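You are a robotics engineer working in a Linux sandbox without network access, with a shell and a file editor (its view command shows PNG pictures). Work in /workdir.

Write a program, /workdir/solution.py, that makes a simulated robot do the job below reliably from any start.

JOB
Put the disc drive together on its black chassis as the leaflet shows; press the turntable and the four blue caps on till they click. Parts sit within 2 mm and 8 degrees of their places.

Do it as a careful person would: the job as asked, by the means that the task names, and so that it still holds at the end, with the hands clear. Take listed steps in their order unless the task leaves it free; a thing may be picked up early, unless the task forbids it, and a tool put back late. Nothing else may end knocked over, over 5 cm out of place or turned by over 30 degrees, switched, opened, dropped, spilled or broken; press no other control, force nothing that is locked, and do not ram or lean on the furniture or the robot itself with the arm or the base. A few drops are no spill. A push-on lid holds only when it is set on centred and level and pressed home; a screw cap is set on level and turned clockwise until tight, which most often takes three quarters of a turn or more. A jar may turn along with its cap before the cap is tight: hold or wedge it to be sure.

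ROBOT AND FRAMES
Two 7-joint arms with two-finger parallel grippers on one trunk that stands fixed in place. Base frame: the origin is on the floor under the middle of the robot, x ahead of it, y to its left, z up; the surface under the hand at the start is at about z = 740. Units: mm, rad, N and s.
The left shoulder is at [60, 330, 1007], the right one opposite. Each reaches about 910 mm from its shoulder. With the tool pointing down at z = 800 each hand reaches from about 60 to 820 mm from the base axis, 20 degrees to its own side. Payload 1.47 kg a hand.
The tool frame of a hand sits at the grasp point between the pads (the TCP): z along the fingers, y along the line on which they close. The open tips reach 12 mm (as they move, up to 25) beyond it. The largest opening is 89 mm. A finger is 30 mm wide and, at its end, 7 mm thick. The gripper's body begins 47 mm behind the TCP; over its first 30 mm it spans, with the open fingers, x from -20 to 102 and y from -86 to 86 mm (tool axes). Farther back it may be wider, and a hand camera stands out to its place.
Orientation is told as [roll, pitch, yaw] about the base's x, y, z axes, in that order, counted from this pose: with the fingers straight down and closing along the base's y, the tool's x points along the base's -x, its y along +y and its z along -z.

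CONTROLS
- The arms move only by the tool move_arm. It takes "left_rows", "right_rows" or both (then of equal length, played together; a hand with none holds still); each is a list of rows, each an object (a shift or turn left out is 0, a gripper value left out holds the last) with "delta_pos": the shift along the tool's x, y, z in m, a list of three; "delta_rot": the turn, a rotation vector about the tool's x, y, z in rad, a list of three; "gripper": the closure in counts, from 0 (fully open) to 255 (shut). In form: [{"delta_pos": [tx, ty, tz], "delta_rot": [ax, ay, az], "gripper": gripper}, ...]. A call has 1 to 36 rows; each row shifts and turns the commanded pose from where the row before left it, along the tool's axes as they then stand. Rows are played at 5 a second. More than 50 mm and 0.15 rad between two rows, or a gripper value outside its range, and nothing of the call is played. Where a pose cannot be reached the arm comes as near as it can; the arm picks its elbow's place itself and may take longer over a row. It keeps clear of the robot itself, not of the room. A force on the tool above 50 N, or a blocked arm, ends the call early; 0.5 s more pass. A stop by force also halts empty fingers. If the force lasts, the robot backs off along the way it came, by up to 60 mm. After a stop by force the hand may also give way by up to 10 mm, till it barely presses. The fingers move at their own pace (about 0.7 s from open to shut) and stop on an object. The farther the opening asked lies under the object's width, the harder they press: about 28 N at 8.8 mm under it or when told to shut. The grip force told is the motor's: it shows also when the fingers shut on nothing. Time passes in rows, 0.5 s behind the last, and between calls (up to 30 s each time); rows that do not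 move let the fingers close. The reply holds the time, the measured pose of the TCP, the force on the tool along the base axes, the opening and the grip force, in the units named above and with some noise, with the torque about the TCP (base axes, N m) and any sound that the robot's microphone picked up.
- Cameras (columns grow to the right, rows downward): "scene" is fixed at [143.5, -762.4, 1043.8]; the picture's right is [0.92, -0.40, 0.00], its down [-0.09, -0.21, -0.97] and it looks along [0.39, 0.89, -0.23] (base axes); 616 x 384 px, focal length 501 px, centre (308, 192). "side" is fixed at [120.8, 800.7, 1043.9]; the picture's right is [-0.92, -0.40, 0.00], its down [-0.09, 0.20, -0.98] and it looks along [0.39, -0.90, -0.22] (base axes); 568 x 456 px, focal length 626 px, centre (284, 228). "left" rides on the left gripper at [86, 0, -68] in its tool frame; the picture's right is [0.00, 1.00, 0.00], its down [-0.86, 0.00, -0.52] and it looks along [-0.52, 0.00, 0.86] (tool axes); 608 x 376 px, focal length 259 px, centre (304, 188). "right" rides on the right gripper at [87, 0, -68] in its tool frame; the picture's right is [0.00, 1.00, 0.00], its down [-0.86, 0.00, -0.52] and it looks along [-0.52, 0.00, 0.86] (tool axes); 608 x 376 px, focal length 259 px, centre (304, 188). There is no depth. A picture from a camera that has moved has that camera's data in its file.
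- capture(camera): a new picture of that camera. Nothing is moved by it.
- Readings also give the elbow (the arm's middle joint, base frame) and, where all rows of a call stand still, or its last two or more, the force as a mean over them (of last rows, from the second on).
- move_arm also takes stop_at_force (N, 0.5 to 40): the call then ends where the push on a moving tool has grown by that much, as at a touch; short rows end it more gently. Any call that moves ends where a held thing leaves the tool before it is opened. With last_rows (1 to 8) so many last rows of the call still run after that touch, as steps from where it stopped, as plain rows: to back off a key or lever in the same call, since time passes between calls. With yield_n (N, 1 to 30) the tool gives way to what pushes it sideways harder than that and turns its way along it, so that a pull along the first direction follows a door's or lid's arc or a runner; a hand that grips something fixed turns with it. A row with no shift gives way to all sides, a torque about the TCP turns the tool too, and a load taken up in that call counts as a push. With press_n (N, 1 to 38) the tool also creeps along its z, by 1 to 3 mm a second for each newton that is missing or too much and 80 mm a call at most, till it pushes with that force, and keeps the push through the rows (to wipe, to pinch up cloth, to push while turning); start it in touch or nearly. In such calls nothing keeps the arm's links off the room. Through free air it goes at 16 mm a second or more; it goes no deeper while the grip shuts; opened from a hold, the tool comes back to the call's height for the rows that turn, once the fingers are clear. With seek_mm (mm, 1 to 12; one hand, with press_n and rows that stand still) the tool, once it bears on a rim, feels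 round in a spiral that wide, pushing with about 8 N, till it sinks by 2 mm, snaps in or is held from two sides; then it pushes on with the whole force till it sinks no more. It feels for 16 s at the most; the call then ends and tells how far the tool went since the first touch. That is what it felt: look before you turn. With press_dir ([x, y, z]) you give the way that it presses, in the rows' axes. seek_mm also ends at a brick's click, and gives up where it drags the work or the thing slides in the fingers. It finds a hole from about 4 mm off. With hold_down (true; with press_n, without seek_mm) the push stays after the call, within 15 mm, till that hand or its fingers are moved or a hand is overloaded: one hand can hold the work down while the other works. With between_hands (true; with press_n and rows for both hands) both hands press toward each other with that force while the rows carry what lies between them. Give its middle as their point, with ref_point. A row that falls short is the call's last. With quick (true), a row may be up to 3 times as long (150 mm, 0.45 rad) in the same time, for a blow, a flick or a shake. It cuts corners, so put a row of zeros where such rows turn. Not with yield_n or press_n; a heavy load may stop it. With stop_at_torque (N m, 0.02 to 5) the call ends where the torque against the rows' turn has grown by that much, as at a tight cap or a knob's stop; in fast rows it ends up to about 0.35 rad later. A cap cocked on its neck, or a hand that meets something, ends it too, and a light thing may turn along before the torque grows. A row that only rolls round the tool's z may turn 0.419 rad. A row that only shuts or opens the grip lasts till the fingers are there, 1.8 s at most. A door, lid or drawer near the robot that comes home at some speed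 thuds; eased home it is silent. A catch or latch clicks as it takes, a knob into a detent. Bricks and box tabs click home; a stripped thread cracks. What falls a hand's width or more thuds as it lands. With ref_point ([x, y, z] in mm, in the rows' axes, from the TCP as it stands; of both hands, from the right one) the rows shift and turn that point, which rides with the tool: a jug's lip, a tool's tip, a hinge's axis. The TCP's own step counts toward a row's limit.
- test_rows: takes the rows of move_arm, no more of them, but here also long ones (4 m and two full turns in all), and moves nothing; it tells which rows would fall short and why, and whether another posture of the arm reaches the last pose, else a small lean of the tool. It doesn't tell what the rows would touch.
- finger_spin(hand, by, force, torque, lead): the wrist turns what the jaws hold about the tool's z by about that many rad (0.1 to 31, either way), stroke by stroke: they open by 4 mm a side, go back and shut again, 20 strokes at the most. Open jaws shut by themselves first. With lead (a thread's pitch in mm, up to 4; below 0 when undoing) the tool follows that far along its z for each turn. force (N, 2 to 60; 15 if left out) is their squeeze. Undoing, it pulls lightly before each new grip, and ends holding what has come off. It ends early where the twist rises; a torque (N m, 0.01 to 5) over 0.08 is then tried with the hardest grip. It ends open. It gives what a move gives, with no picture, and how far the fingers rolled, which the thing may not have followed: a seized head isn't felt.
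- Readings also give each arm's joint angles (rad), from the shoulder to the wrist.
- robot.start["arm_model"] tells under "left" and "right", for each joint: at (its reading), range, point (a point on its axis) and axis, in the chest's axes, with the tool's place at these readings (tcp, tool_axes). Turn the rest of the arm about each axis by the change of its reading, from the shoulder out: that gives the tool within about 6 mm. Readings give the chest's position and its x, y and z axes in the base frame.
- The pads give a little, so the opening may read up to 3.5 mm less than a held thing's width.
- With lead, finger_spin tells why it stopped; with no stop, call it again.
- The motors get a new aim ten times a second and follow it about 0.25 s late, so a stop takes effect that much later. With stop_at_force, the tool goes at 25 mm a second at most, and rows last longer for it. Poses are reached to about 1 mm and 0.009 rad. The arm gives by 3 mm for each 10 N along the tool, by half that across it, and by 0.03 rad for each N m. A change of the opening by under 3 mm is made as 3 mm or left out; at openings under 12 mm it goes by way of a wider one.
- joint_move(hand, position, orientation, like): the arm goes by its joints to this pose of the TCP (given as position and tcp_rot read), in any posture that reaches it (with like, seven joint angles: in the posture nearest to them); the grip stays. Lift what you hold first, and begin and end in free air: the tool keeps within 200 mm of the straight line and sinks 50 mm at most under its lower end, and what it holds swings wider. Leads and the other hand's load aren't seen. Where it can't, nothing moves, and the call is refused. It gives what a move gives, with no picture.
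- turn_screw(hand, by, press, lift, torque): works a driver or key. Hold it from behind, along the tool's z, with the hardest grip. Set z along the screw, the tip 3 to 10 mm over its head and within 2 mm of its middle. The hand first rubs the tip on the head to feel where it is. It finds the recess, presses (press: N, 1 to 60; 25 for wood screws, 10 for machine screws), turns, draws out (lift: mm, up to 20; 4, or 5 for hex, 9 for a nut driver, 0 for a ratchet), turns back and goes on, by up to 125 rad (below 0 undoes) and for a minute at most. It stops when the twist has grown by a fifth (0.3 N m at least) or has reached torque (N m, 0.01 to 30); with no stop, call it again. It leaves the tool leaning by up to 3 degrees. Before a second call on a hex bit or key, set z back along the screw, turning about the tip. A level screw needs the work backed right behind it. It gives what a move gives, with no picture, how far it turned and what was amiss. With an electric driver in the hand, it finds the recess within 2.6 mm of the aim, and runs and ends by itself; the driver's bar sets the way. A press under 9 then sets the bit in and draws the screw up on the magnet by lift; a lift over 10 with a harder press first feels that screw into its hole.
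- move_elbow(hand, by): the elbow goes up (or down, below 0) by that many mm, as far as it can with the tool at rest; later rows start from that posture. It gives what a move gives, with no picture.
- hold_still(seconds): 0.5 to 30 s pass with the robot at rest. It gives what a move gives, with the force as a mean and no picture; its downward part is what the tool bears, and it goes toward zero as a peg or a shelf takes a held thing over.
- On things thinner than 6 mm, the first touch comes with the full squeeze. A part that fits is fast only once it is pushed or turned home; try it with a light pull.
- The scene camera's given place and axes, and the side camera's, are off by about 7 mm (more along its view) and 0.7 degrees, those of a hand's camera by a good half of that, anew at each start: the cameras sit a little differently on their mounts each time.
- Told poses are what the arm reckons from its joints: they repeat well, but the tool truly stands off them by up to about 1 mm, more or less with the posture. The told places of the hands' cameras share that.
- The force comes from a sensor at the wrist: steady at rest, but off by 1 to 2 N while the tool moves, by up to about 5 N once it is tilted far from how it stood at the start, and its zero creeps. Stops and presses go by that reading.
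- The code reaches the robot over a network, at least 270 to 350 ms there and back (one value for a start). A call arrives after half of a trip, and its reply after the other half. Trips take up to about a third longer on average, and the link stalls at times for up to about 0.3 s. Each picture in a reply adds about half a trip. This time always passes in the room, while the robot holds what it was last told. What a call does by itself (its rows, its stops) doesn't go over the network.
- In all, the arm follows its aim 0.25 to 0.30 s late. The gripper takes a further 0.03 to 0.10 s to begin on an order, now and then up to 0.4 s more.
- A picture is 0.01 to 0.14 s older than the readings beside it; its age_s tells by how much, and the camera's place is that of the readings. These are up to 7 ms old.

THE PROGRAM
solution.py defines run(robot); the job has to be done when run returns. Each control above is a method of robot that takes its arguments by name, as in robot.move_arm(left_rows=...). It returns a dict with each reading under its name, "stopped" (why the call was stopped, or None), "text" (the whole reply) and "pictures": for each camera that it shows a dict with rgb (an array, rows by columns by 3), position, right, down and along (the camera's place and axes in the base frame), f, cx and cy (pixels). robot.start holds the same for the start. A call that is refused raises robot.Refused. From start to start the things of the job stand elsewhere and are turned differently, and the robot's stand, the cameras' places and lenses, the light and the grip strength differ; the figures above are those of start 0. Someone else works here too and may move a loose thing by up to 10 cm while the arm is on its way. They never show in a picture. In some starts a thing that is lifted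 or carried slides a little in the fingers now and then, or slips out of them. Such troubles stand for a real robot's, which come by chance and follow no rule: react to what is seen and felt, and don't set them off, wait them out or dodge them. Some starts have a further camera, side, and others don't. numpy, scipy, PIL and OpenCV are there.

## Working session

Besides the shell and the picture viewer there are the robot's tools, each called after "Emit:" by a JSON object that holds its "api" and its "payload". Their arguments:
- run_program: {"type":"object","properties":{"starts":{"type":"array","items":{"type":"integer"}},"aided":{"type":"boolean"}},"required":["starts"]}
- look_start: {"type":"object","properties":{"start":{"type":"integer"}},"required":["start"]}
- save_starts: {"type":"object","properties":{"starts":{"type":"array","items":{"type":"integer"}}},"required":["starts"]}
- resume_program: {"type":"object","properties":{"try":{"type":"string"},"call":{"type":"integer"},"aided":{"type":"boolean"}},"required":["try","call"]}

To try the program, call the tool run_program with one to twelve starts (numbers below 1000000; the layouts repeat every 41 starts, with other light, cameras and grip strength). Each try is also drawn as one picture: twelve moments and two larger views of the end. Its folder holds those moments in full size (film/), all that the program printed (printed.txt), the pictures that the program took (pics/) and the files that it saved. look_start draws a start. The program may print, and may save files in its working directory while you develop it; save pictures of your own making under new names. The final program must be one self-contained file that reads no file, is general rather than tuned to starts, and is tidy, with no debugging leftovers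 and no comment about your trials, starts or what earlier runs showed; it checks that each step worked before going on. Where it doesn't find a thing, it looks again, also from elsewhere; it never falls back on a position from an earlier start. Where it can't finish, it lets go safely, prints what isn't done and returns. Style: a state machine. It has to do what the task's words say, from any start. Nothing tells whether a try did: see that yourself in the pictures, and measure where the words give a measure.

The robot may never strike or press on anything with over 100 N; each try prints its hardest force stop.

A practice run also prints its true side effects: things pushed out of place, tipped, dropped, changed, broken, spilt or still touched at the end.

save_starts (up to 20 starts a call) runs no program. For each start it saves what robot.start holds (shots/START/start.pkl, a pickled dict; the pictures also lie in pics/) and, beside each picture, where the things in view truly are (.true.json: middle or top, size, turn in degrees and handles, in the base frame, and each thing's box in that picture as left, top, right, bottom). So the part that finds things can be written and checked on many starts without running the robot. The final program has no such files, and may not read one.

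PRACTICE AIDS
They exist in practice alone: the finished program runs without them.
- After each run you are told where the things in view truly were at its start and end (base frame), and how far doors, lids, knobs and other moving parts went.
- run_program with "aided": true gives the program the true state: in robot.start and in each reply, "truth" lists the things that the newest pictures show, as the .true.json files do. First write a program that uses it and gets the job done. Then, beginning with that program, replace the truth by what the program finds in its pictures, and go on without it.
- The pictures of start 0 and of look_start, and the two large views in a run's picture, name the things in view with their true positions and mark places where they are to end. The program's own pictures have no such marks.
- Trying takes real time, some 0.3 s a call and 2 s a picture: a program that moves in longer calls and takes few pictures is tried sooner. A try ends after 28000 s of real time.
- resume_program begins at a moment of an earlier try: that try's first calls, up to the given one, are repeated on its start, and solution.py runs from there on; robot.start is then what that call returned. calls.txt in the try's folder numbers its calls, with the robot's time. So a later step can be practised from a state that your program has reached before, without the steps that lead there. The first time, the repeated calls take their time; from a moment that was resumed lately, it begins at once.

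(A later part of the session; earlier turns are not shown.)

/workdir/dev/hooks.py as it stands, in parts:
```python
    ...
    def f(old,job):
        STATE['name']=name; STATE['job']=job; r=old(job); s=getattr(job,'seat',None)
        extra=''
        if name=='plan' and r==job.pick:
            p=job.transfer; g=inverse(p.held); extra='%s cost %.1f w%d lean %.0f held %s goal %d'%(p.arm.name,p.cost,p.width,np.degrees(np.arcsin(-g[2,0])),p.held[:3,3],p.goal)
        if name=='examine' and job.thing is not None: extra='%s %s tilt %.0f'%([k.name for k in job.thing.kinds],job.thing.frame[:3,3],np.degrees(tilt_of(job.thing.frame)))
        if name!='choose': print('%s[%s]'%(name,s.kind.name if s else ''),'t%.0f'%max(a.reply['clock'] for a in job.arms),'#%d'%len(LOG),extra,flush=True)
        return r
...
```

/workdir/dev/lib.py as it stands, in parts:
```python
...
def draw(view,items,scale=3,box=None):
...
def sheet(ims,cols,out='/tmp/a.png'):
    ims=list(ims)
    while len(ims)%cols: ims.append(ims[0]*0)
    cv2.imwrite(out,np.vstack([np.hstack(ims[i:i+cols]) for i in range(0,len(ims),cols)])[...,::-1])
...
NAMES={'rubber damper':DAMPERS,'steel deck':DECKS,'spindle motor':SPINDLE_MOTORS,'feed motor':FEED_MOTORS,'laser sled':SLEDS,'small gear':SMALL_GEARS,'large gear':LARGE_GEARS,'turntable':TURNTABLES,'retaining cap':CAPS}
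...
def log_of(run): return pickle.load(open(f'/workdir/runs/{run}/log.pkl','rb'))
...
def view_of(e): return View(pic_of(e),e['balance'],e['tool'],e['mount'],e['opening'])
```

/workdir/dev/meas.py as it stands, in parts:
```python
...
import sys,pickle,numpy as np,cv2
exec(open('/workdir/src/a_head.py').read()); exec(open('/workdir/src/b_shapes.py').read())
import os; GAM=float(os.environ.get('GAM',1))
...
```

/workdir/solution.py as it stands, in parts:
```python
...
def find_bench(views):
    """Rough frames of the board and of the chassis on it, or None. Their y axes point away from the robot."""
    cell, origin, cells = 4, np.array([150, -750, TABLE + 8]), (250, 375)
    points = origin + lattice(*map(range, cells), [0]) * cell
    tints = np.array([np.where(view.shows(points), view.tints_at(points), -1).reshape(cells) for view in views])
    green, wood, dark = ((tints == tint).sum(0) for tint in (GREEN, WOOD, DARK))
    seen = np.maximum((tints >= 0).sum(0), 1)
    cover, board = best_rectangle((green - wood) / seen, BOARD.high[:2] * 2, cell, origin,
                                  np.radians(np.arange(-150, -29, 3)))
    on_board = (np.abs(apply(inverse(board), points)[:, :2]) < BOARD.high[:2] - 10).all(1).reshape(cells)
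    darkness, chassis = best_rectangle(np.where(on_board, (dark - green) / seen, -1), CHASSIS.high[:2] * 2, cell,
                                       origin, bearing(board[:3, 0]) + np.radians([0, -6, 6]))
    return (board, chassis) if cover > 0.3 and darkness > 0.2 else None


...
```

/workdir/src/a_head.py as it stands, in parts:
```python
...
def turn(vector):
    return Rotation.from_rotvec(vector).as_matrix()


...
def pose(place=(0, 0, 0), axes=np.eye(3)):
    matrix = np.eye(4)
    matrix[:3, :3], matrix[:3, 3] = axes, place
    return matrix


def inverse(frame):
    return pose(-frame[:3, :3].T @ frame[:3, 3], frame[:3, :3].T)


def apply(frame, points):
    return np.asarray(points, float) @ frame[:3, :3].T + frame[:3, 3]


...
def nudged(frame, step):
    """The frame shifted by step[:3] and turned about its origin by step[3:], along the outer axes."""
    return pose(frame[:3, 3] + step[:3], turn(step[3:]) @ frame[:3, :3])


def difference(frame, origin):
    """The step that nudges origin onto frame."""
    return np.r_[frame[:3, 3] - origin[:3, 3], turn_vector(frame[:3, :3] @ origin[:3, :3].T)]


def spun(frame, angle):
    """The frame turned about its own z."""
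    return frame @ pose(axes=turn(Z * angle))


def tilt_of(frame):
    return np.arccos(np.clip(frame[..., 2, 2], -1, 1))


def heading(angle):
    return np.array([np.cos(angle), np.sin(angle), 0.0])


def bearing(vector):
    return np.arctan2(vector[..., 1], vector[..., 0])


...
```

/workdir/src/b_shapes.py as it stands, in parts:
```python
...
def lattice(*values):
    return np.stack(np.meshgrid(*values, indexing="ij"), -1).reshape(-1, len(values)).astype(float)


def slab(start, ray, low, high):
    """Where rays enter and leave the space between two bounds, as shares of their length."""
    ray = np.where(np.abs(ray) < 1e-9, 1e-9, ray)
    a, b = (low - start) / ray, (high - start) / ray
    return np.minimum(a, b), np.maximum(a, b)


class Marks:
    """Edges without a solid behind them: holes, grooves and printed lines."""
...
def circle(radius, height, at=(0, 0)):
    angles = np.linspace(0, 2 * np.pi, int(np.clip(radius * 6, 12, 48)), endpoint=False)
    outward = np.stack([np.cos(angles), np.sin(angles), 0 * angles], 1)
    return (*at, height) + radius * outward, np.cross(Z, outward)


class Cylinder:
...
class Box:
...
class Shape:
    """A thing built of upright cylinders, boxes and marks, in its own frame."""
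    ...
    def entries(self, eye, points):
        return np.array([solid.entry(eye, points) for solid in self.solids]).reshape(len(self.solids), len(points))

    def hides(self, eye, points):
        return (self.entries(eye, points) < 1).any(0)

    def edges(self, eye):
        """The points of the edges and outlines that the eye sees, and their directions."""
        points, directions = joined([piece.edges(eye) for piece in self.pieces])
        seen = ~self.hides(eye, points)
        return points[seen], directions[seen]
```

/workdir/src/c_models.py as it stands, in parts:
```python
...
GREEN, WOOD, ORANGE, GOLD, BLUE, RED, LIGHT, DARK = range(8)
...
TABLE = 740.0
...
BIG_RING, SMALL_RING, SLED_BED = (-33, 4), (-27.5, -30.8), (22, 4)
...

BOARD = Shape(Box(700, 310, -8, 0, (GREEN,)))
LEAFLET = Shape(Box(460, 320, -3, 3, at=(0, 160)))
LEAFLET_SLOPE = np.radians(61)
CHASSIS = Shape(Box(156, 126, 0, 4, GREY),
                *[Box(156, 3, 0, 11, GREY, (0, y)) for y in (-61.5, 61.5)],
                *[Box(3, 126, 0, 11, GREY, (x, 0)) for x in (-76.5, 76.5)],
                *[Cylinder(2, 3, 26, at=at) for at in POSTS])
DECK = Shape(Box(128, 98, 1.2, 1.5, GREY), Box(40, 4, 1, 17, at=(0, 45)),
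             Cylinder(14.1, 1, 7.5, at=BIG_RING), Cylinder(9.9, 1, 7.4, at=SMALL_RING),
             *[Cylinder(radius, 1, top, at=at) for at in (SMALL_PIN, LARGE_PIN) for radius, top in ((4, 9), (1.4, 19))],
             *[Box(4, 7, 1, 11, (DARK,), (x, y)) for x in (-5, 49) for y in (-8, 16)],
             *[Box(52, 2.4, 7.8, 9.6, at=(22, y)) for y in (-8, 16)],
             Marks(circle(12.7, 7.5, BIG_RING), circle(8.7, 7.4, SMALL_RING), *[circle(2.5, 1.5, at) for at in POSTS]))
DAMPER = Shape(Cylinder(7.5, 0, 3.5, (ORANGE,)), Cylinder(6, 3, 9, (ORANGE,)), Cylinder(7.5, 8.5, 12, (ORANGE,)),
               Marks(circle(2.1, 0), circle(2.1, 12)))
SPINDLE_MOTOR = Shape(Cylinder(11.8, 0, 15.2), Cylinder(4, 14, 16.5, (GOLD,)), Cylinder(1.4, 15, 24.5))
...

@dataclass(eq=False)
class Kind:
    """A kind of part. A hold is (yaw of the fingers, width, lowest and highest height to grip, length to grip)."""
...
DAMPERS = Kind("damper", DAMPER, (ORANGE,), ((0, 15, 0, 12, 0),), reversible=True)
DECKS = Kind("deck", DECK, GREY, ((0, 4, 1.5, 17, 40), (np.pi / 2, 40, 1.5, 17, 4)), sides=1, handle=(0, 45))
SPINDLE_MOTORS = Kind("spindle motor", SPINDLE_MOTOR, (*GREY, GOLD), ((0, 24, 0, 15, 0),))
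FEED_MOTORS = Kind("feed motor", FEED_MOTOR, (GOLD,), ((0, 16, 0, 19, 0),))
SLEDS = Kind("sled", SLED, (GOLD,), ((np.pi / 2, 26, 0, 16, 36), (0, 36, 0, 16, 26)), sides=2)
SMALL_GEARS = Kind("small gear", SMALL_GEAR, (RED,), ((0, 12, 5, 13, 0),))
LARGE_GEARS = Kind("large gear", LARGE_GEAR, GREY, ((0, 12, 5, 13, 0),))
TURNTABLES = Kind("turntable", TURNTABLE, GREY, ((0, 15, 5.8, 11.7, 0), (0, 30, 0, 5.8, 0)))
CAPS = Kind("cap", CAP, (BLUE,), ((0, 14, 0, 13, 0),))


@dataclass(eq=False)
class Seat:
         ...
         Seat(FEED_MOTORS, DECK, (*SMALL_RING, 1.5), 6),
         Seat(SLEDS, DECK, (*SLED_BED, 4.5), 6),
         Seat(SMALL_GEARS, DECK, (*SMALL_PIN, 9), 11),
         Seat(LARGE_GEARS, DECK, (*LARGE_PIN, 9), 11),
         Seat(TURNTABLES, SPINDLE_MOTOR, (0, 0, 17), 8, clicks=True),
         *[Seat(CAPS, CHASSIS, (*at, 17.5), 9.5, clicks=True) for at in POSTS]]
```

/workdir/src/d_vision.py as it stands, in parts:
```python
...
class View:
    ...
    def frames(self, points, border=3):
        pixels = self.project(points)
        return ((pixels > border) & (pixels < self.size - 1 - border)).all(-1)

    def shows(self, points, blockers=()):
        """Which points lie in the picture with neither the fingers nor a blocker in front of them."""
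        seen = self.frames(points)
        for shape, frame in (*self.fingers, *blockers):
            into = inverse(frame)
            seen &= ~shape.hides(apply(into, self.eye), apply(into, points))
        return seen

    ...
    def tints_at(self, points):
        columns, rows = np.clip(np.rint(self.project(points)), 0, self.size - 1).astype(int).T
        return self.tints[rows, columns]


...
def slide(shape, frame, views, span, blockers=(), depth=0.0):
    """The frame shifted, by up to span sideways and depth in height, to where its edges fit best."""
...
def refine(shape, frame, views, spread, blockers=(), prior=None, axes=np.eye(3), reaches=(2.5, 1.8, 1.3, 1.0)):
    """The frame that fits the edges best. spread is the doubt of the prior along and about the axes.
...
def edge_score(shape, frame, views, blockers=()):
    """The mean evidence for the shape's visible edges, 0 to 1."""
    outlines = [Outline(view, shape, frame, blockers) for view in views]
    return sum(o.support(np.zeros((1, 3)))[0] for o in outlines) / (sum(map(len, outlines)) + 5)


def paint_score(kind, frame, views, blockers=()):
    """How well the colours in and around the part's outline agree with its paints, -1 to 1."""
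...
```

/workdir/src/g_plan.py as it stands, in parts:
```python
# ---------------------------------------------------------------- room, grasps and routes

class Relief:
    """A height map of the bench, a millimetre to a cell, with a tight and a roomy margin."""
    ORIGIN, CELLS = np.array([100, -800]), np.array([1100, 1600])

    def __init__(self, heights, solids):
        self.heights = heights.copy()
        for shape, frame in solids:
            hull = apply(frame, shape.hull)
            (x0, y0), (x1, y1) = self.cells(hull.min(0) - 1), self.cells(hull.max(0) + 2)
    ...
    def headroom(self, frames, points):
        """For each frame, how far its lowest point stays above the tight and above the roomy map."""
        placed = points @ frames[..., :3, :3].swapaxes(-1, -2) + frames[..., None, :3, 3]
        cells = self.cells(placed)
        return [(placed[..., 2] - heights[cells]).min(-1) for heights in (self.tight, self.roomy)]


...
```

View /tmp/a.png

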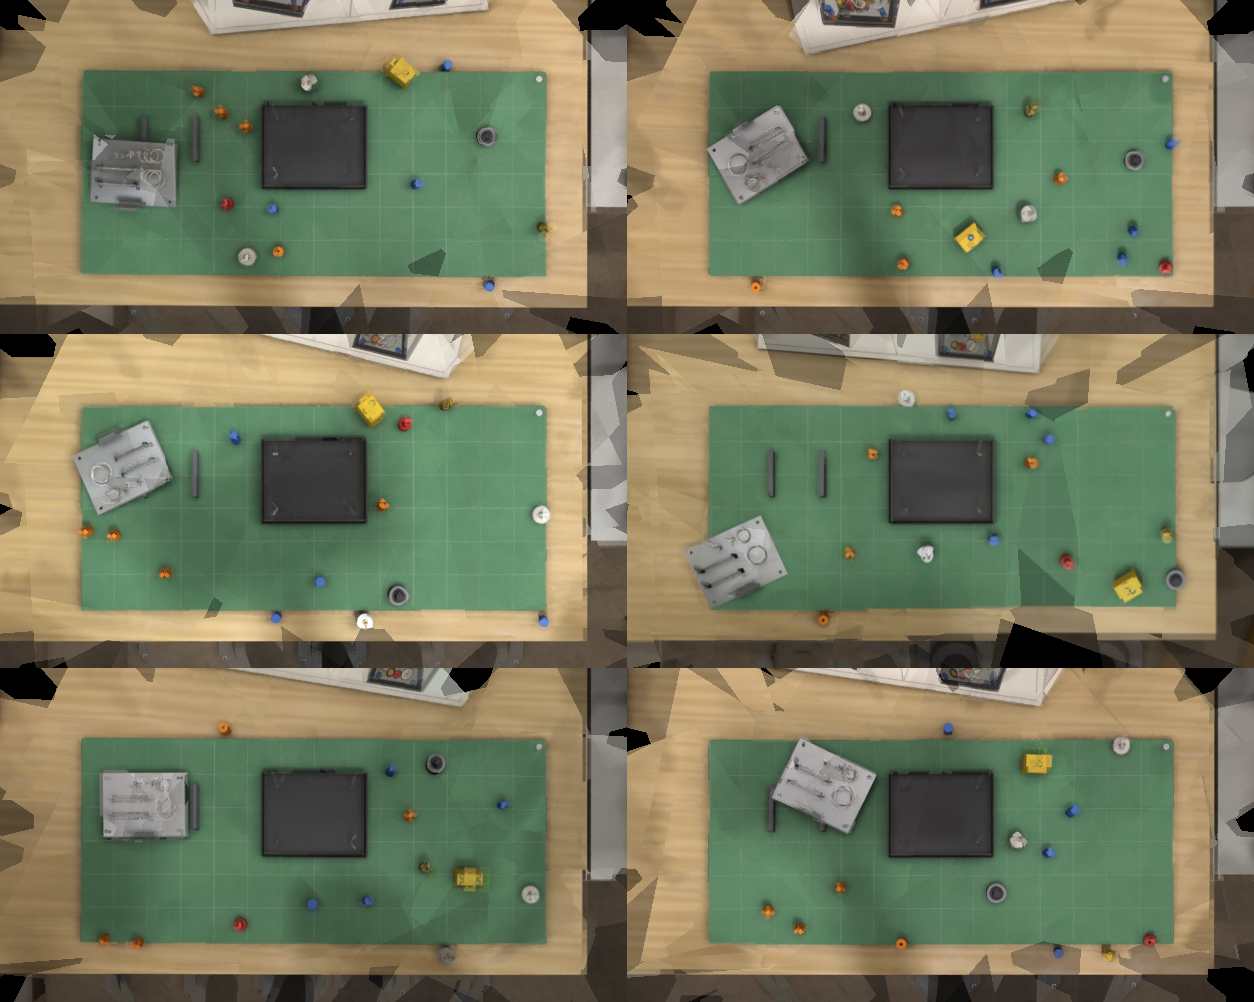

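```bash
cd /workdir; python - <<'E'
p='src/b_shapes.py'; s=open(p).read()
s=s.replace('''    def hides(self, eye, points):
        return (self.entries(eye, points) < 1).any(0)
''','''    def hides(self, eye, points):
        first, last = slab(eye, points - eye, self.low, self.high)
        hidden = first.max(1) < last.min(1)
        if hidden.any():
            hidden[hidden] = (self.entries(eye, points[hidden]) < 1).any(0)
        return hidden
''')
open(p,'w').write(s)
p='src/d_vision.py'; s=open(p).read()
s=s.replace("seen &= ~shape.hides(apply(into, self.eye), apply(into, points))","seen[seen] = ~shape.hides(apply(into, self.eye), apply(into, points[seen]))")
open(p,'w').write(s)
p='src/c_models.py'; s=open(p).read()
s=s.replace("BOARD = Shape(Box(700, 310, -8, 0, (GREEN,)))","BOARD = Shape(Box(700, 310, -8, 0), *[Box(10, 70, -1, 7, at=(x, 50)) for x in (-176, -254)])")
s=s.replace("Cylinder(7.5, 8.5, 12, (ORANGE,)),\n               Marks(circle(2.1, 0), circle(2.1, 12)))","Cylinder(7.5, 8.5, 12.3, (ORANGE,)),\n               Marks(circle(2.1, 0), circle(2.1, 12.3)))")
s=s.replace('(*SLED_BED, 4.5), 6)','(*SLED_BED, 3.2), 7)').replace('PIN, 9), 11)','PIN, 8.2), 11.5)').replace('(0, 0, 17), 8,','(0, 0, 16.5), 8.5,')
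open(p,'w').write(s)
E
cat > dev/s1.py <<'E'
from lib import *
import time
for run in sys.argv[1:]:
    L=log_of(run); E=[e for e in L[:20] if e['state']=='survey']; V=[view_of(e) for e in E]; b=E[0]['chassis']@pose((0,-40,0))
    T={}
    for e in E:
        for t in e['truth']: T[t['name'],tuple(t['centre'])]=t
    g=lattice(np.arange(-5,5.1,1),np.arange(-5,5.1,1),[0]); g=g[np.linalg.norm(g,axis=1)<5.1]
    for t in T.values():
        if NAMES.get(t['name']) in (FEED_MOTORS,SPINDLE_MOTORS,LARGE_GEARS,TURNTABLES,SLEDS):
            c=np.array(t['centre']); P=g+(*c[:2],c[2]-t['size'][2]/2+5)
            tt=np.concatenate([v.tints_at(P)[v.shows(P)] for v in V]); print(run[4:],t['name'][:8],'n%.1f'%(len(tt)/len(P)),np.bincount(tt,minlength=8)/len(tt))
    B=refine(BOARD,b,V,(3,3,.5,.002,.002,.01)); print('board',difference(B,b),edge_score(BOARD,B,V))
sheet([draw(v,[(BOARD,B)],2) for v in (V[1],V[7])],1)
E
cd dev; python s1.py 009_start45 009_start46 009_start54 009_start56 008_start7 008_start23 | sort -k2,2 -s
```

```text
board [ 0.5   0.36 -0.46 -0.   -0.   -0.  ] 0.4274998937227523
board [ 0.13  0.46 -0.51 -0.    0.   -0.  ] 0.39573364201220956
board [ 0.75  0.17  0.11  0.   -0.   -0.  ] 0.41775163238506596
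board [-0.05 -0.14 -0.62 -0.    0.    0.  ] 0.43431586142829187
board [-0.21 -0.09 -0.4   0.    0.    0.  ] 0.41846998135130653
board [-0.23  0.06 -0.02 -0.   -0.   -0.  ] 0.42514343864004633
start45 feed mot n4.0 [0.   0.16 0.01 0.56 0.   0.   0.12 0.15]
start46 feed mot n6.0 [0.   0.13 0.   0.6  0.   0.   0.16 0.11]
start54 feed mot n2.7 [0.   0.37 0.02 0.55 0.   0.   0.05 0.01]
start56 feed mot n3.4 [0.06 0.16 0.   0.37 0.   0.   0.22 0.19]
start7 feed mot n5.1 [0.   0.19 0.   0.54 0.   0.   0.14 0.13]
start23 feed mot n2.9 [0.   0.24 0.27 0.49 0.   0.   0.01 0.  ]
start45 large ge n3.2 [0.   0.   0.   0.   0.   0.   0.98 0.01]
start46 large ge n6.0 [0.   0.   0.   0.   0.   0.   0.68 0.31]
start54 large ge n4.0 [0.   0.01 0.   0.   0.   0.   0.99 0.  ]
start56 large ge n3.0 [0. 0. 0. 0. 0. 0. 1. 0.]
start7 large ge n4.0 [0.   0.01 0.   0.   0.   0.   0.98 0.01]
start23 large ge n4.5 [0.   0.   0.   0.   0.   0.   0.98 0.01]
start45 laser sl n5.0 [0.   0.02 0.   0.92 0.03 0.   0.01 0.02]
start46 laser sl n3.0 [0.   0.06 0.   0.65 0.21 0.   0.03 0.04]
start54 laser sl n6.0 [0.   0.02 0.   0.9  0.04 0.   0.01 0.03]
start56 laser sl n5.0 [0.   0.03 0.   0.89 0.05 0.   0.02 0.  ]
start7 laser sl n6.0 [0.   0.02 0.   0.9  0.04 0.   0.   0.03]
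start23 laser sl n5.0 [0.   0.02 0.   0.86 0.07 0.   0.   0.05]
start45 spindle  n4.2 [0.07 0.11 0.01 0.11 0.   0.   0.68 0.02]
start46 spindle  n4.0 [0.03 0.13 0.   0.06 0.   0.   0.77 0.  ]
start54 spindle  n2.9 [0.04 0.07 0.   0.07 0.   0.   0.73 0.1 ]
start56 spindle  n4.0 [0.   0.18 0.   0.04 0.   0.   0.78 0.  ]
start7 spindle  n4.0 [0.04 0.18 0.   0.02 0.   0.   0.6  0.16]
start23 spindle  n5.0 [0.   0.06 0.   0.11 0.   0.   0.83 0.  ]
start45 turntabl n3.6 [0.   0.   0.   0.   0.   0.   0.01 0.98]
start46 turntabl n5.0 [0. 0. 0. 0. 0. 0. 0. 1.]
start54 turntabl n3.0 [0.   0.01 0.   0.   0.   0.   0.09 0.9 ]
start56 turntabl n3.0 [0.   0.   0.   0.   0.   0.   0.03 0.97]
start7 turntabl n3.0 [0. 0. 0. 0. 0. 0. 0. 1.]
start23 turntabl n4.0 [0. 0. 0. 0. 0. 0. 0. 1.]
```

View /tmp/a.png

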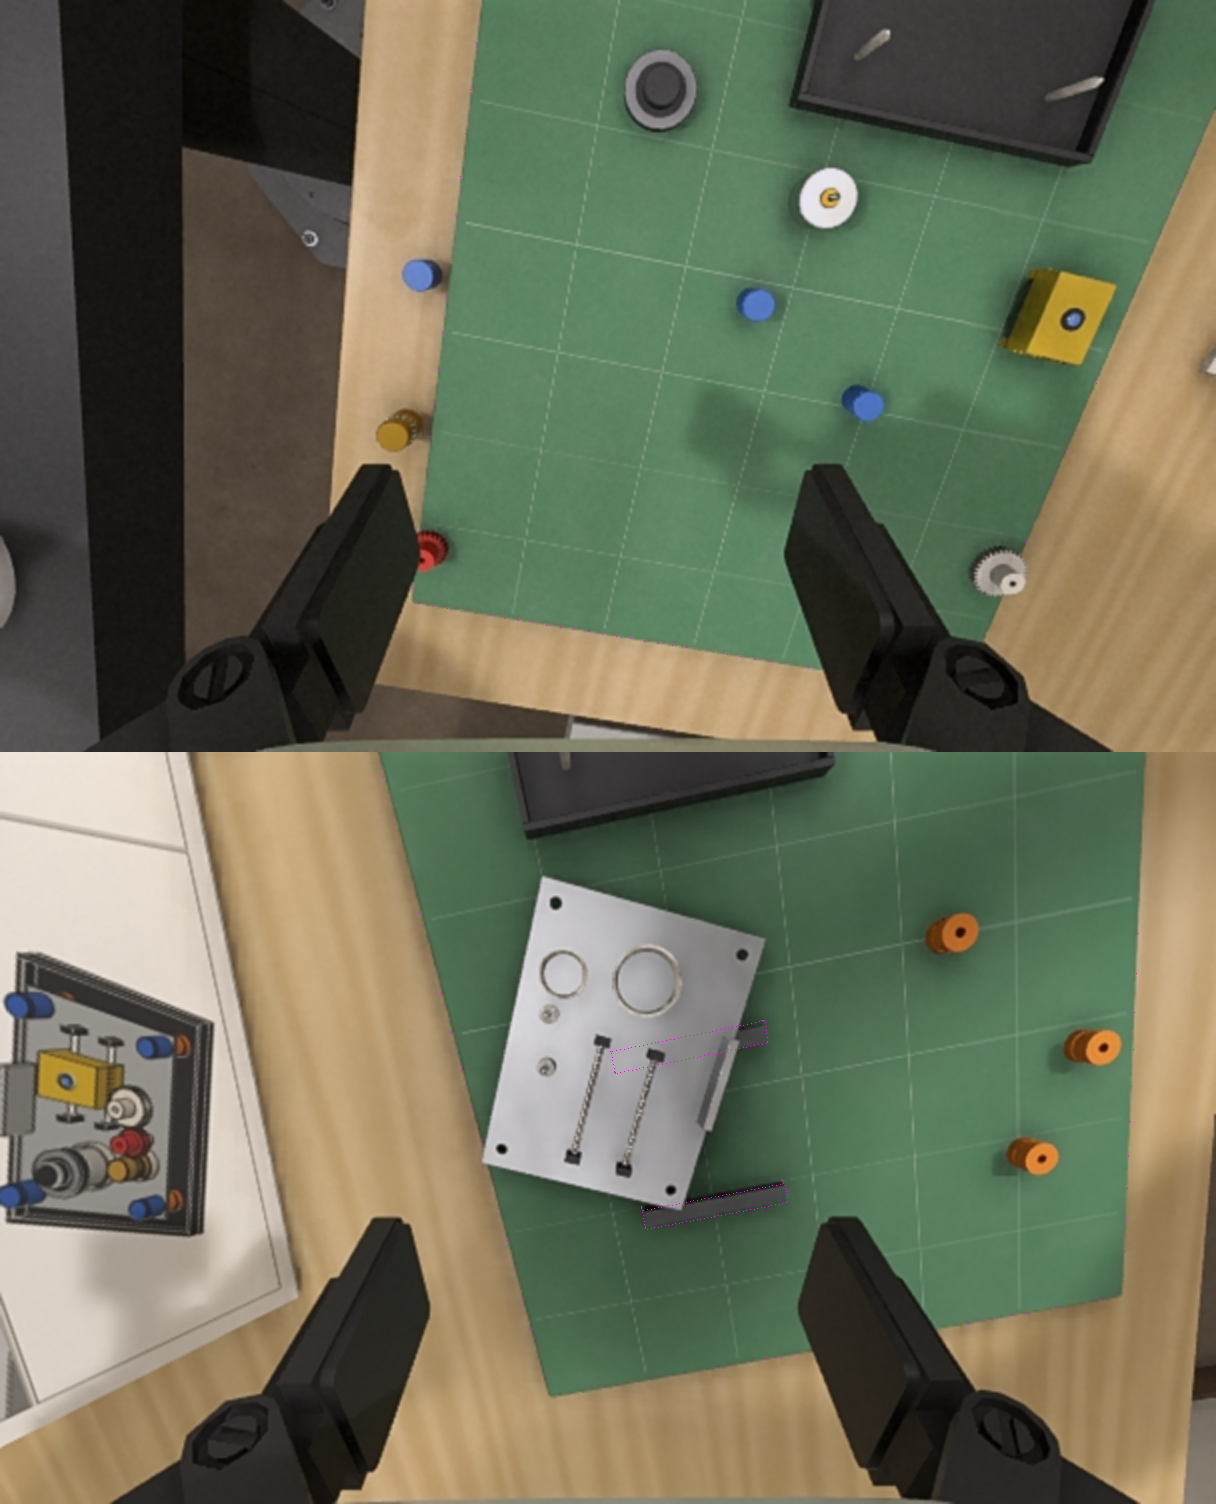

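```bash
cd /workdir; python - <<'E'
p='src/c_models.py'; s=open(p).read()
s=s.replace("*[Box(10, 70, -1, 7, at=(x, 50)) for x in (-176, -254)])","*[Box(10, 70, -1, 7, at=(x, 50)) for x in (-176, -254)],\n              Cylinder(5.5, -1, 2, at=(338, 143)))")
s=s.replace('''@dataclass(eq=False)
class Seat:''','''SMALL_KINDS = (DAMPERS, SPINDLE_MOTORS, FEED_MOTORS, SLEDS, SMALL_GEARS, LARGE_GEARS, TURNTABLES, CAPS)


@dataclass(eq=False)
class Seat:''').replace('''0, 13, 0),))


SMALL_KINDS''','''0, 13, 0),))
SMALL_KINDS''')
open(p,'w').write(s)

p='src/g_plan.py'; s=open(p).read()
a=s.index('class Relief:'); b=s.index('@dataclass\nclass Grasp')
s=s[:a]+s[b:]
s=s.replace('# ---------------------------------------------------------------- room, grasps and routes','# ---------------------------------------------------------------- grasps and routes')
open(p,'w').write(s)
E
cat > src/e_find.py <<'E'
# ---------------------------------------------------------------- maps, and finding things

MAP_CORNER, MAP_SIZE = np.array([100, -800, 0]), np.array([1100, 1600])


def disc(radius):
    return cv2.getStructuringElement(cv2.MORPH_ELLIPSE, (2 * radius + 1,) * 2)


class Relief:
    """A height map, a millimetre to a cell, with a tight and a roomy margin."""

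    def __init__(self, heights, solids=()):
        self.heights = heights.astype(np.float32)
        for shape, frame in solids:
            hull, into = apply(frame, shape.hull), inverse(frame)
            (x0, y0), (x1, y1) = self.cells(hull.min(0) - 1), self.cells(hull.max(0) + 2)
            points = lattice(np.arange(x0, x1), np.arange(y0, y1), [TABLE]) + MAP_CORNER
            above = np.array([*hull.mean(0)[:2], 1e5])
            shares = np.minimum(shape.entries(apply(into, above), apply(into, points)).min(0), 1)
            tops = above[2] + shares.reshape(x1 - x0, y1 - y0) * (TABLE - above[2])
            self.heights[x0:x1, y0:y1] = np.maximum(self.heights[x0:x1, y0:y1], tops)
        self.tight, self.roomy = cv2.dilate(self.heights, disc(1)), cv2.dilate(self.heights, disc(4))

    @staticmethod
    def cells(points):
        cells = np.clip(np.rint((points - MAP_CORNER)[..., :2]), 0, MAP_SIZE - 1).astype(int)
        return cells[..., 0], cells[..., 1]

    def headroom(self, frames, points):
        """For each frame, how far its lowest point stays above the tight and above the roomy map."""
        placed = points @ frames[..., :3, :3].swapaxes(-1, -2) + frames[..., None, :3, 3]
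        cells = self.cells(placed)
        return [(placed[..., 2] - heights[cells]).min(-1) for heights in (self.tight, self.roomy)]


class Chart:
    """For each cell of a map: the share of the views that see each tint just above the given heights."""
    CELL = 2

    def __init__(self, views, heights=np.full(MAP_SIZE, TABLE + 4), blockers=()):
        heights = heights[::self.CELL, ::self.CELL]
        points = lattice(*map(range, heights.shape), [0]) * self.CELL + MAP_CORNER
        points[:, 2] = heights.ravel() + 5
        votes = np.zeros((8, len(points)), np.float32)
        for view in views:
            seen = np.flatnonzero(view.shows(points, blockers))
            votes[view.tints_at(points[seen]), seen] += 1
        self.points = points.reshape(*heights.shape, 3)
        self.shares = (votes / np.maximum(votes.sum(0), 1)).reshape(8, *heights.shape)
        self.bare = self.shares[GREEN] + self.shares[WOOD]
        self.grey = self.shares[LIGHT] + self.shares[DARK]
        self.coloured = self.shares[[ORANGE, GOLD, BLUE, RED]].sum(0)

    def beyond(self, shape, frame):
        """How far each cell lies outside the shape's bounds, seen from above."""
        return (np.abs(apply(inverse(frame), self.points) - shape.middle) - (shape.high - shape.middle))[..., :2].max(-1)

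    def best_rectangle(self, worth, size, yaws):
        """The mean worth in the rectangle that covers most of it, and that rectangle's frame."""
        found = []
        for yaw in yaws:
            outline = cv2.boxPoints(((0, 0), tuple(np.divide(size, self.CELL)), np.degrees(yaw)))
            half = int(np.abs(outline).max()) + 1
            patch = cv2.fillConvexPoly(np.zeros((2 * half + 1,) * 2, np.float32), np.int32(np.rint(outline + half)), 1)
            means = cv2.filter2D(np.float32(worth), -1, patch.T / patch.sum(), borderType=cv2.BORDER_CONSTANT)
            cell = np.unravel_index(means.argmax(), means.shape)
            found.append((means[cell], pose((*self.points[cell][:2], TABLE + 8), turn(Z * yaw))))
        return max(found, key=lambda item: item[0])

    def bench(self):
        """Rough frames of the board and of the chassis on it, or None. Their y axes point away from the robot."""
        cover, board = self.best_rectangle(self.shares[GREEN] - self.shares[WOOD], BOARD.high[:2] * 2,
                                           np.radians(np.arange(-140, -39, 2)))
        worth = np.where(self.beyond(BOARD, board) < 0, self.grey - 0.2 * self.shares[LIGHT] + self.coloured - self.bare, -1)
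        fill, chassis = self.best_rectangle(worth, CHASSIS.high[:2] * 2,
                                            bearing(board[:3, 0]) + np.radians(np.arange(-30, 31, 3)))
        return (board, chassis) if cover > 0.3 and fill > 0.2 else None

    def leaflet(self, board):
        """The frame of the leaflet, which leans back from where the table's wood turns to paper; or None."""
        paper = self.grey - self.bare
        worth = np.where(apply(inverse(board), self.points)[..., 1] > BOARD.high[1],
                         np.roll(paper, -4, 0) - np.roll(paper, 4, 0), 0)
        step, foot = self.best_rectangle(worth * (self.beyond(BOARD, board) < 170), (420, 8),
                                         bearing(board[:3, 0]) + np.radians(np.arange(-16, 17, 1)))
        return foot @ pose((0, -4, -8), turn(X * LEAFLET_SLOPE)) if step > 1 else None

    def free_table(self, board):
        """The cells on and near the board where nothing but parts can be."""
        beyond = self.beyond(BOARD, board)
        return (beyond < 32) | (beyond < 140) & ndimage.binary_fill_holes(self.bare > 0.6)

    def ground(self, board):
        """Heights of the board, the leaflet and the table; what is unknown counts as ever higher farther off."""
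        before = apply(inverse(board), self.points)[..., 1] < -BOARD.high[1]
        known = self.free_table(board) | (self.beyond(BOARD, board) < 70) | before & (self.beyond(BOARD, board) < 300)
        heights = TABLE + np.minimum(0.9 * self.CELL * ndimage.distance_transform_edt(~known), 150)
        leaflet = self.leaflet(board)
        stands = [leaflet] if leaflet is not None else [board @ pose((x, 165, -8), turn(X * LEAFLET_SLOPE)) for x in (-90, 90)]
        return Relief(np.kron(heights, np.ones((self.CELL,) * 2)), [(BOARD, board), *[(LEAFLET, frame) for frame in stands]])

    def blobs(self, covered):
        """The place, radius and tints of each part-sized patch of covered cells."""
        covered = np.uint8(ndimage.binary_fill_holes(covered))
        while (depth := cv2.distanceTransform(covered, cv2.DIST_L2, 5) * self.CELL).max() > 4.2:
            cell = np.unravel_index(cv2.GaussianBlur(depth, (0, 0), 1.5).argmax(), depth.shape)
            spans = np.linalg.norm((self.points - self.points[cell])[..., :2], axis=2)
            yield self.points[cell], depth.max(), np.flatnonzero(self.shares[:, spans < depth.max()].mean(1) > 0.2)
            covered[spans < 1.45 * depth.max() + 4] = 0


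def upright_or_tipped(frame, kind):
    """The same pose; a round part is spun so that its y axis is level."""
    if kind.sides:
        return frame
    return pose(frame[:3, 3], turn(Z * bearing(frame[:3, 2])) @ turn(Y * tilt_of(frame)))


@cache
def attitudes(kind):
    """The ways that a part may rest, upright ones first."""
    rings = ((0, 1), (18, 6), (36, 12), (62, 12), (90, 24), (140, 12), (180, 1))[:5 if kind.reversible else 7]
    spins = np.arange(0, 2 * np.pi / kind.sides, np.pi / 12) if kind.sides else [0]
    return [turn(Z * azimuth) @ turn(Y * np.radians(tilt)) @ turn(Z * spin) for tilt, count in rings
            for azimuth in np.arange(count) * 2 * np.pi / count for spin in (spins if tilt < 50 or count == 1 else spins[::6])]


def fit_score(kind, frame, views, blockers):
    return edge_score(kind.shape, frame, views, blockers) + 0.3 * paint_score(kind, frame, views, blockers)


def identify(kind, middle, views, blockers, span, tipped=True):
    """The score and frame of the best fit of such a part within span of middle."""
    shape, guesses = kind.shape, []
    for axes in attitudes(kind):
        if tipped or axes[2, 2] > 0.999:
            frame = slide(shape, pose(middle - axes @ shape.middle, axes), views, span, blockers, depth=4)
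            guesses.append((edge_score(shape, frame, views, blockers), frame))
    guesses.sort(key=lambda guess: -guess[0])
    level = next(frame for _, frame in guesses if tilt_of(frame) < 0.01)
    level = refine(shape, level, views, (2, 2, 2, 0.002, 0.002, 0.15), blockers)
    fits = [(fit_score(kind, level, views, blockers) + 0.03, level)]
    for _, frame in guesses[:5 * tipped]:
        frame = refine(shape, frame, views, (2, 2, 2, 0.15, 0.15, 0.15), blockers, reaches=(2.5, 2.5, 1.8, 1.3, 1))
        fits.append((fit_score(kind, frame, views, blockers), frame))
    score, frame = max(fits, key=lambda fit: fit[0])
    return score, upright_or_tipped(frame, kind)


def fit_large(shape, guesses, views, blockers, span, tilt):
    """The edge score and frame of the best fit of the chassis, deck or board near any of the guesses."""
    guesses = sorted((slide(shape, guess, views, span, blockers, depth=30 * tilt) for guess in guesses),
                     key=lambda frame: -edge_score(shape, frame, views, blockers))
    fits = [refine(shape, guess, views, (4, 4, 0.3 + 30 * tilt, tilt, tilt, 0.04), blockers, reaches=(5, 3.5, 2.5, 1.8, 1.3, 1))
            for guess in guesses[:3]]
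    return max(((edge_score(shape, frame, views, blockers), frame) for frame in fits), key=lambda fit: fit[0])


def find_deck(chart, views, chassis):
    """The edge score and frame of the deck where it lies loose."""
    worth = np.where(chart.beyond(CHASSIS, chassis) > 0, chart.grey, chart.shares[LIGHT]) - chart.bare
    _, middle = chart.best_rectangle(worth, DECK.high[:2] * 2, np.radians(np.arange(0, 180, 4)))
    tilts = [np.zeros(3), *[0.1 * heading(angle) for angle in np.arange(6) * np.pi / 3]]
    guesses = [nudged(spun(middle, spin), np.r_[0, 0, 3, tilt]) for spin in (0, np.pi) for tilt in tilts]
    return fit_large(DECK, guesses, views, (), 7, 0.1)
E
cat > dev/s2.py <<'E'
from lib import *
import time
ims=[]
for run in sys.argv[1:]:
    L=log_of(run); E=[e for e in L[:20] if e['state']=='survey']; V=[view_of(e) for e in E]; T={}
    for e in E:
        for t in e['truth']: T[t['name'],tuple(t['centre'])]=t
    T=[t for t in T.values() if t['name'] in NAMES]
    t0=time.time(); C=Chart(V); b,c=C.bench(); t1=time.time()
    sb,b=fit_large(BOARD,[b],V,(),6,.002); sc,c=fit_large(CHASSIS,[c],V,(),6,.002); G=C.ground(b); lf=C.leaflet(b); t2=time.time()
    print(run,'board %.2f'%sb,b[:3,3],'chassis %.2f'%sc,c[:3,3],'leaf',None if lf is None else (apply(inverse(b),lf[:3,3]),np.degrees(bearing(lf[:3,0]))))
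    free=C.free_table(b)
    sd,d=find_deck(C,V,c); t3=time.time()
    t=[t for t in T if NAMES[t['name']] is DECKS][0]; print('  deck %.2f'%sd,apply(d,DECK.middle)-t['centre'],np.degrees(tilt_of(d)),t['tilt'],np.degrees(bearing(d[:3,0])),t['yaw'])
    S=[(CHASSIS,c),(DECK,d)]; R=Relief(G.heights,S); C2=Chart(V,R.heights,S)
    built=cv2.dilate(np.uint8(R.heights>b[2,3]+1),disc(4))[::2,::2]>0
    for p,r,tints in C2.blobs(free&(np.where(built,C2.coloured,C2.coloured+C2.grey)>.5)):
        K=[k for k in SMALL_KINDS if set(k.tints)&set(tints)]
        F=sorted([(*identify(k,p+Z*2,V,S,6,False),k) for k in K],key=lambda f:-f[0])
        t=min(T,key=lambda t:np.linalg.norm(t['centre']-p))
        print('  ',t['name'][:12].ljust(12),t['tilt'],(p-t['centre'])[:2],'r%.1f'%r,tints,[(k.name[:7],round(float(s),2)) for s,f,k in F],apply(F[0][1],F[0][2].shape.middle)-t['centre'])
    print('  times',t1-t0,t2-t1,t3-t2,time.time()-t3)
    ims.append(cv2.applyColorMap(np.uint8(np.clip((R.heights[::-2,::-2]-735)*3,0,255)),cv2.COLORMAP_TURBO)[...,::-1])
sheet(ims,2)
E
cd dev; rm -f /tmp/a.png; python s2.py 009_start54 009_start56
```

```text
009_start54 board 0.44 [541.05 100.04 747.67] chassis 0.48 [580.12  99.5  747.78] leaf (array([ -0.7 , 237.08,  -7.01]), np.float64(-102.96174718536676))
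  deck 0.23 [ 231.15 -291.33   -2.02] 6.54940724993267 4 71.38099217489561 -66.0
   steel deck   4 [-5. 20.] r43.5 [6] [('large g', 0.27), ('turntab', 0.25), ('spindle', -0.05)] [-9.12 26.78 -3.42]
   laser sled   0 [ 5. -1.] r17.6 [3] [('sled', 0.91), ('feed mo', 0.23), ('spindle', 0.07)] [0.08 0.1  0.88]
   turntable    0 [0. 0.] r15.2 [6 7] [('turntab', 0.93), ('large g', 0.41), ('spindle', 0.23)] [-0.15 -0.37 -0.01]
   large gear   0 [-1.  0.] r13.2 [6] [('large g', 0.94), ('turntab', 0.5), ('spindle', 0.31)] [-0.08 -0.05  1.24]
   steel deck   4 [ 55. -32.] r12.8 [6] [('large g', 0.28), ('turntab', 0.18), ('spindle', 0.0)] [ 55.49 -33.14  -6.61]
   steel deck   4 [-11. -58.] r12.0 [6] [('large g', 0.3), ('turntab', 0.17), ('spindle', -0.03)] [-13.19 -62.7   -2.59]
   spindle moto 0 [-4. -1.] r10.0 [6] [('large g', 0.58), ('spindle', 0.53), ('turntab', 0.34)] [-2.83 -2.91 -3.23]
   steel deck   4 [ 23. -50.] r10.0 [6] [('large g', 0.21), ('turntab', 0.17), ('spindle', -0.05)] [ 21.7  -47.64  -3.54]
   rubber dampe 0 [-125.  101.] r10.0 [7] [('turntab', 0.07), ('large g', -0.1), ('spindle', -0.15)] [-123.21   94.58  -11.67]
   small gear   0 [0. 0.] r10.0 [5] [('small g', 0.93)] [0.25 0.01 0.59]
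   rubber dampe 0 [-1.  1.] r8.8 [2] [('damper', 0.98)] [-0.48  0.09  1.04]
   retaining ca 0 [-3. -1.] r8.4 [4] [('cap', 0.93)] [-0.41  0.22  1.9 ]
   retaining ca 0 [2. 1.] r8.4 [4] [('cap', 0.95)] [-0.27  0.29  0.49]
   rubber dampe 0 [-1.  2.] r8.4 [2] [('damper', 0.94)] [-0.5   0.09  1.05]
   rubber dampe 0 [-1. -1.] r8.4 [2] [('damper', 0.92)] [-0.34  0.07  1.34]
   rubber dampe 0 [0. 0.] r8.4 [2] [('damper', 0.96)] [ 0.1  -0.01  0.57]
   retaining ca 0 [-1. -1.] r8.0 [4] [('cap', 0.97)] [-0.09 -0.25  1.02]
   retaining ca 0 [0. 1.] r8.0 [4] [('cap', 0.88)] [-0.36 -0.05  1.06]
   retaining ca 0 [-93. -77.] r7.2 [1 7] [('turntab', -0.09), ('spindle', -0.2), ('large g', -0.21)] [-94.77 -79.92   2.75]
   retaining ca 0 [  25. -101.] r6.4 [1 6 7] [('turntab', -0.05), ('large g', -0.17), ('spindle', -0.21)] [  30.93 -102.6     3.05]
   feed motor   0 [-1.  1.] r6.0 [1 3] [('feed mo', 0.68), ('spindle', 0.21), ('sled', -0.01)] [0.36 0.28 1.07]
   retaining ca 0 [ 11. -79.] r5.6 [1 6 7] [('turntab', 0.0), ('large g', -0.06), ('spindle', -0.16)] [ 16.03 -83.39  -3.26]
   spindle moto 0 [-102.  -73.] r5.6 [1 7] [('turntab', -0.02), ('spindle', -0.19), ('large g', -0.2)] [-104.42  -76.33   -3.98]
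   rubber dampe 0 [-133.  129.] r5.6 [1 7] [('turntab', -0.09), ('spindle', -0.2), ('large g', -0.23)] [-137.6   123.07   -3.89]
   retaining ca 0 [ -69. -121.] r5.6 [1 7] [('turntab', -0.07), ('spindle', -0.2), ('large g', -0.21)] [ -64.81 -118.4     1.92]
   rubber dampe 0 [-121.   19.] r4.4 [1 6 7] [('turntab', 0.09), ('large g', -0.05), ('spindle', -0.1)] [-120.98   24.51   -8.81]
   retaining ca 0 [-94. -25.] r4.4 [6] [('turntab', -0.1), ('large g', -0.1), ('spindle', -0.22)] [-90.4  -31.93  -3.22]
   retaining ca 0 [-81. 121.] r4.4 [1 7] [('turntab', -0.02), ('spindle', -0.2), ('large g', -0.21)] [-84.1  126.46  -0.79]
   retaining ca 0 [  63. -131.] r4.4 [1 7] [('turntab', -0.03), ('large g', -0.2), ('spindle', -0.21)] [  58.8  -132.44   -3.15]
   retaining ca 0 [-92. 107.] r4.4 [1 7] [('turntab', -0.05), ('large g', -0.17), ('spindle', -0.2)] [-96.68 112.53  -2.99]
   spindle moto 0 [-110.  -57.] r4.4 [1 6 7] [('turntab', -0.04), ('large g', -0.15), ('spindle', -0.19)] [-116.26  -61.55   -3.66]
   retaining ca 0 [ 27. -83.] r4.4 [1 6 7] [('turntab', 0.03), ('large g', -0.06), ('spindle', -0.14)] [ 32.86 -83.32   0.79]
  times 1.9933061599731445 2.1412112712860107 16.59471869468689 24.460914611816406
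009_start56 board 0.42 [641.3   47.53 747.3 ] chassis 0.41 [682.92  47.2  746.57] leaf (array([-66.77, 216.71,  -7.95]), np.float64(-94.99225944320094))
  deck 0.14 [ 367.65 -256.5    -1.11] 7.038861979686536 0 -104.61312457305962 115.0
   steel deck   0 [ 3. -8.] r49.5 [6] [('large g', 0.15), ('turntab', 0.13), ('spindle', -0.09)] [ 7.92 -9.82 -0.14]
   laser sled   0 [-1. -4.] r17.6 [3] [('sled', 0.68), ('feed mo', 0.17), ('spindle', 0.01)] [ 0.06 -5.46 -1.96]
   turntable    0 [ 1. -4.] r14.0 [6 7] [('turntab', 0.68), ('large g', 0.3), ('spindle', 0.1)] [-0.37 -5.53 -3.68]
   large gear   0 [ 0. -1.] r13.2 [6] [('large g', 0.68), ('turntab', 0.37), ('spindle', 0.15)] [ 0.1  -0.42  1.48]
   spindle moto 0 [ 0. -2.] r8.8 [6] [('large g', 0.44), ('turntab', 0.35), ('spindle', 0.25)] [ 1.24  0.92 -2.53]
   small gear   0 [ 2. -3.] r8.8 [5] [('small g', 0.75)] [ 1.75 -4.16 -0.5 ]
   retaining ca 0 [ 4. -1.] r8.4 [4] [('cap', 0.55)] [ 0.64 -0.48  0.76]
   retaining ca 0 [ 0. -5.] r8.4 [4] [('cap', 0.66)] [-0.   -4.65 -1.14]
   retaining ca 0 [ 2. -3.] r8.4 [4] [('cap', 0.57)] [ 1.11 -4.41 -0.36]
   retaining ca 0 [-1. -3.] r8.0 [4] [('cap', 0.68)] [-0.15 -4.18 -0.5 ]
   rubber dampe 0 [ 1. -2.] r8.0 [2] [('damper', 0.64)] [-0.13 -4.51 -0.79]
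   rubber dampe 0 [-1.  0.] r8.0 [2] [('damper', 0.82)] [ 0.25 -0.47 -0.1 ]
   rubber dampe 0 [ 1. -3.] r8.0 [2] [('damper', 0.55)] [ 0.38 -0.42  0.47]
   rubber dampe 0 [ 0. -1.] r7.2 [2] [('damper', 0.66)] [ 0.47 -0.51  0.95]
   feed motor   0 [ 2. -7.] r6.4 [3] [('feed mo', 0.5), ('spindle', 0.21), ('sled', -0.04)] [ 0.15 -4.48 -1.22]
   steel deck   0 [15. 72.] r6.0 [6] [('large g', 0.17), ('turntab', 0.11), ('spindle', -0.11)] [ 11.01  67.26 -12.19]
   rubber dampe 0 [-61.  28.] r6.0 [7] [('turntab', 0.03), ('spindle', -0.19), ('large g', -0.2)] [-54.08  32.11  -3.44]
   steel deck   0 [-65.  36.] r5.6 [6] [('large g', 0.16), ('turntab', 0.07), ('spindle', -0.13)] [-60.93  29.69  -8.1 ]
   rubber dampe 0 [-63. -92.] r5.6 [7] [('turntab', 0.04), ('spindle', -0.19), ('large g', -0.19)] [-65.3  -90.73   4.85]
   rubber dampe 0 [-67. -28.] r5.6 [1 7] [('turntab', 0.02), ('spindle', -0.16), ('large g', -0.19)] [-74.07 -30.21  -2.8 ]
   turntable    0 [-175. -106.] r5.6 [1 7] [('turntab', -0.08), ('spindle', -0.2), ('large g', -0.22)] [-181.04 -103.56   -2.9 ]
   rubber dampe 0 [-71.  94.] r4.4 [7] [('turntab', 0.07), ('spindle', -0.13), ('large g', -0.2)] [-71.01  89.82   0.98]
   rubber dampe 0 [-93. 120.] r4.4 [1 7] [('turntab', -0.08), ('spindle', -0.22), ('large g', -0.24)] [-86.39 114.66  -3.09]
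   rubber dampe 0 [ -85. -108.] r4.4 [7] [('turntab', 0.05), ('spindle', -0.19), ('large g', -0.2)] [ -90.64 -104.75   -0.3 ]
   rubber dampe 0 [-103.   12.] r4.4 [1 7] [('turntab', -0.05), ('spindle', -0.24), ('large g', -0.24)] [-107.56   10.51    3.09]
   steel deck   0 [-143.   14.] r4.4 [1 7] [('turntab', -0.07), ('spindle', -0.18), ('large g', -0.18)] [-137.28   12.15  -13.31]
  times 2.157987594604492 2.63638973236084 16.461578130722046 23.61638832092285
```

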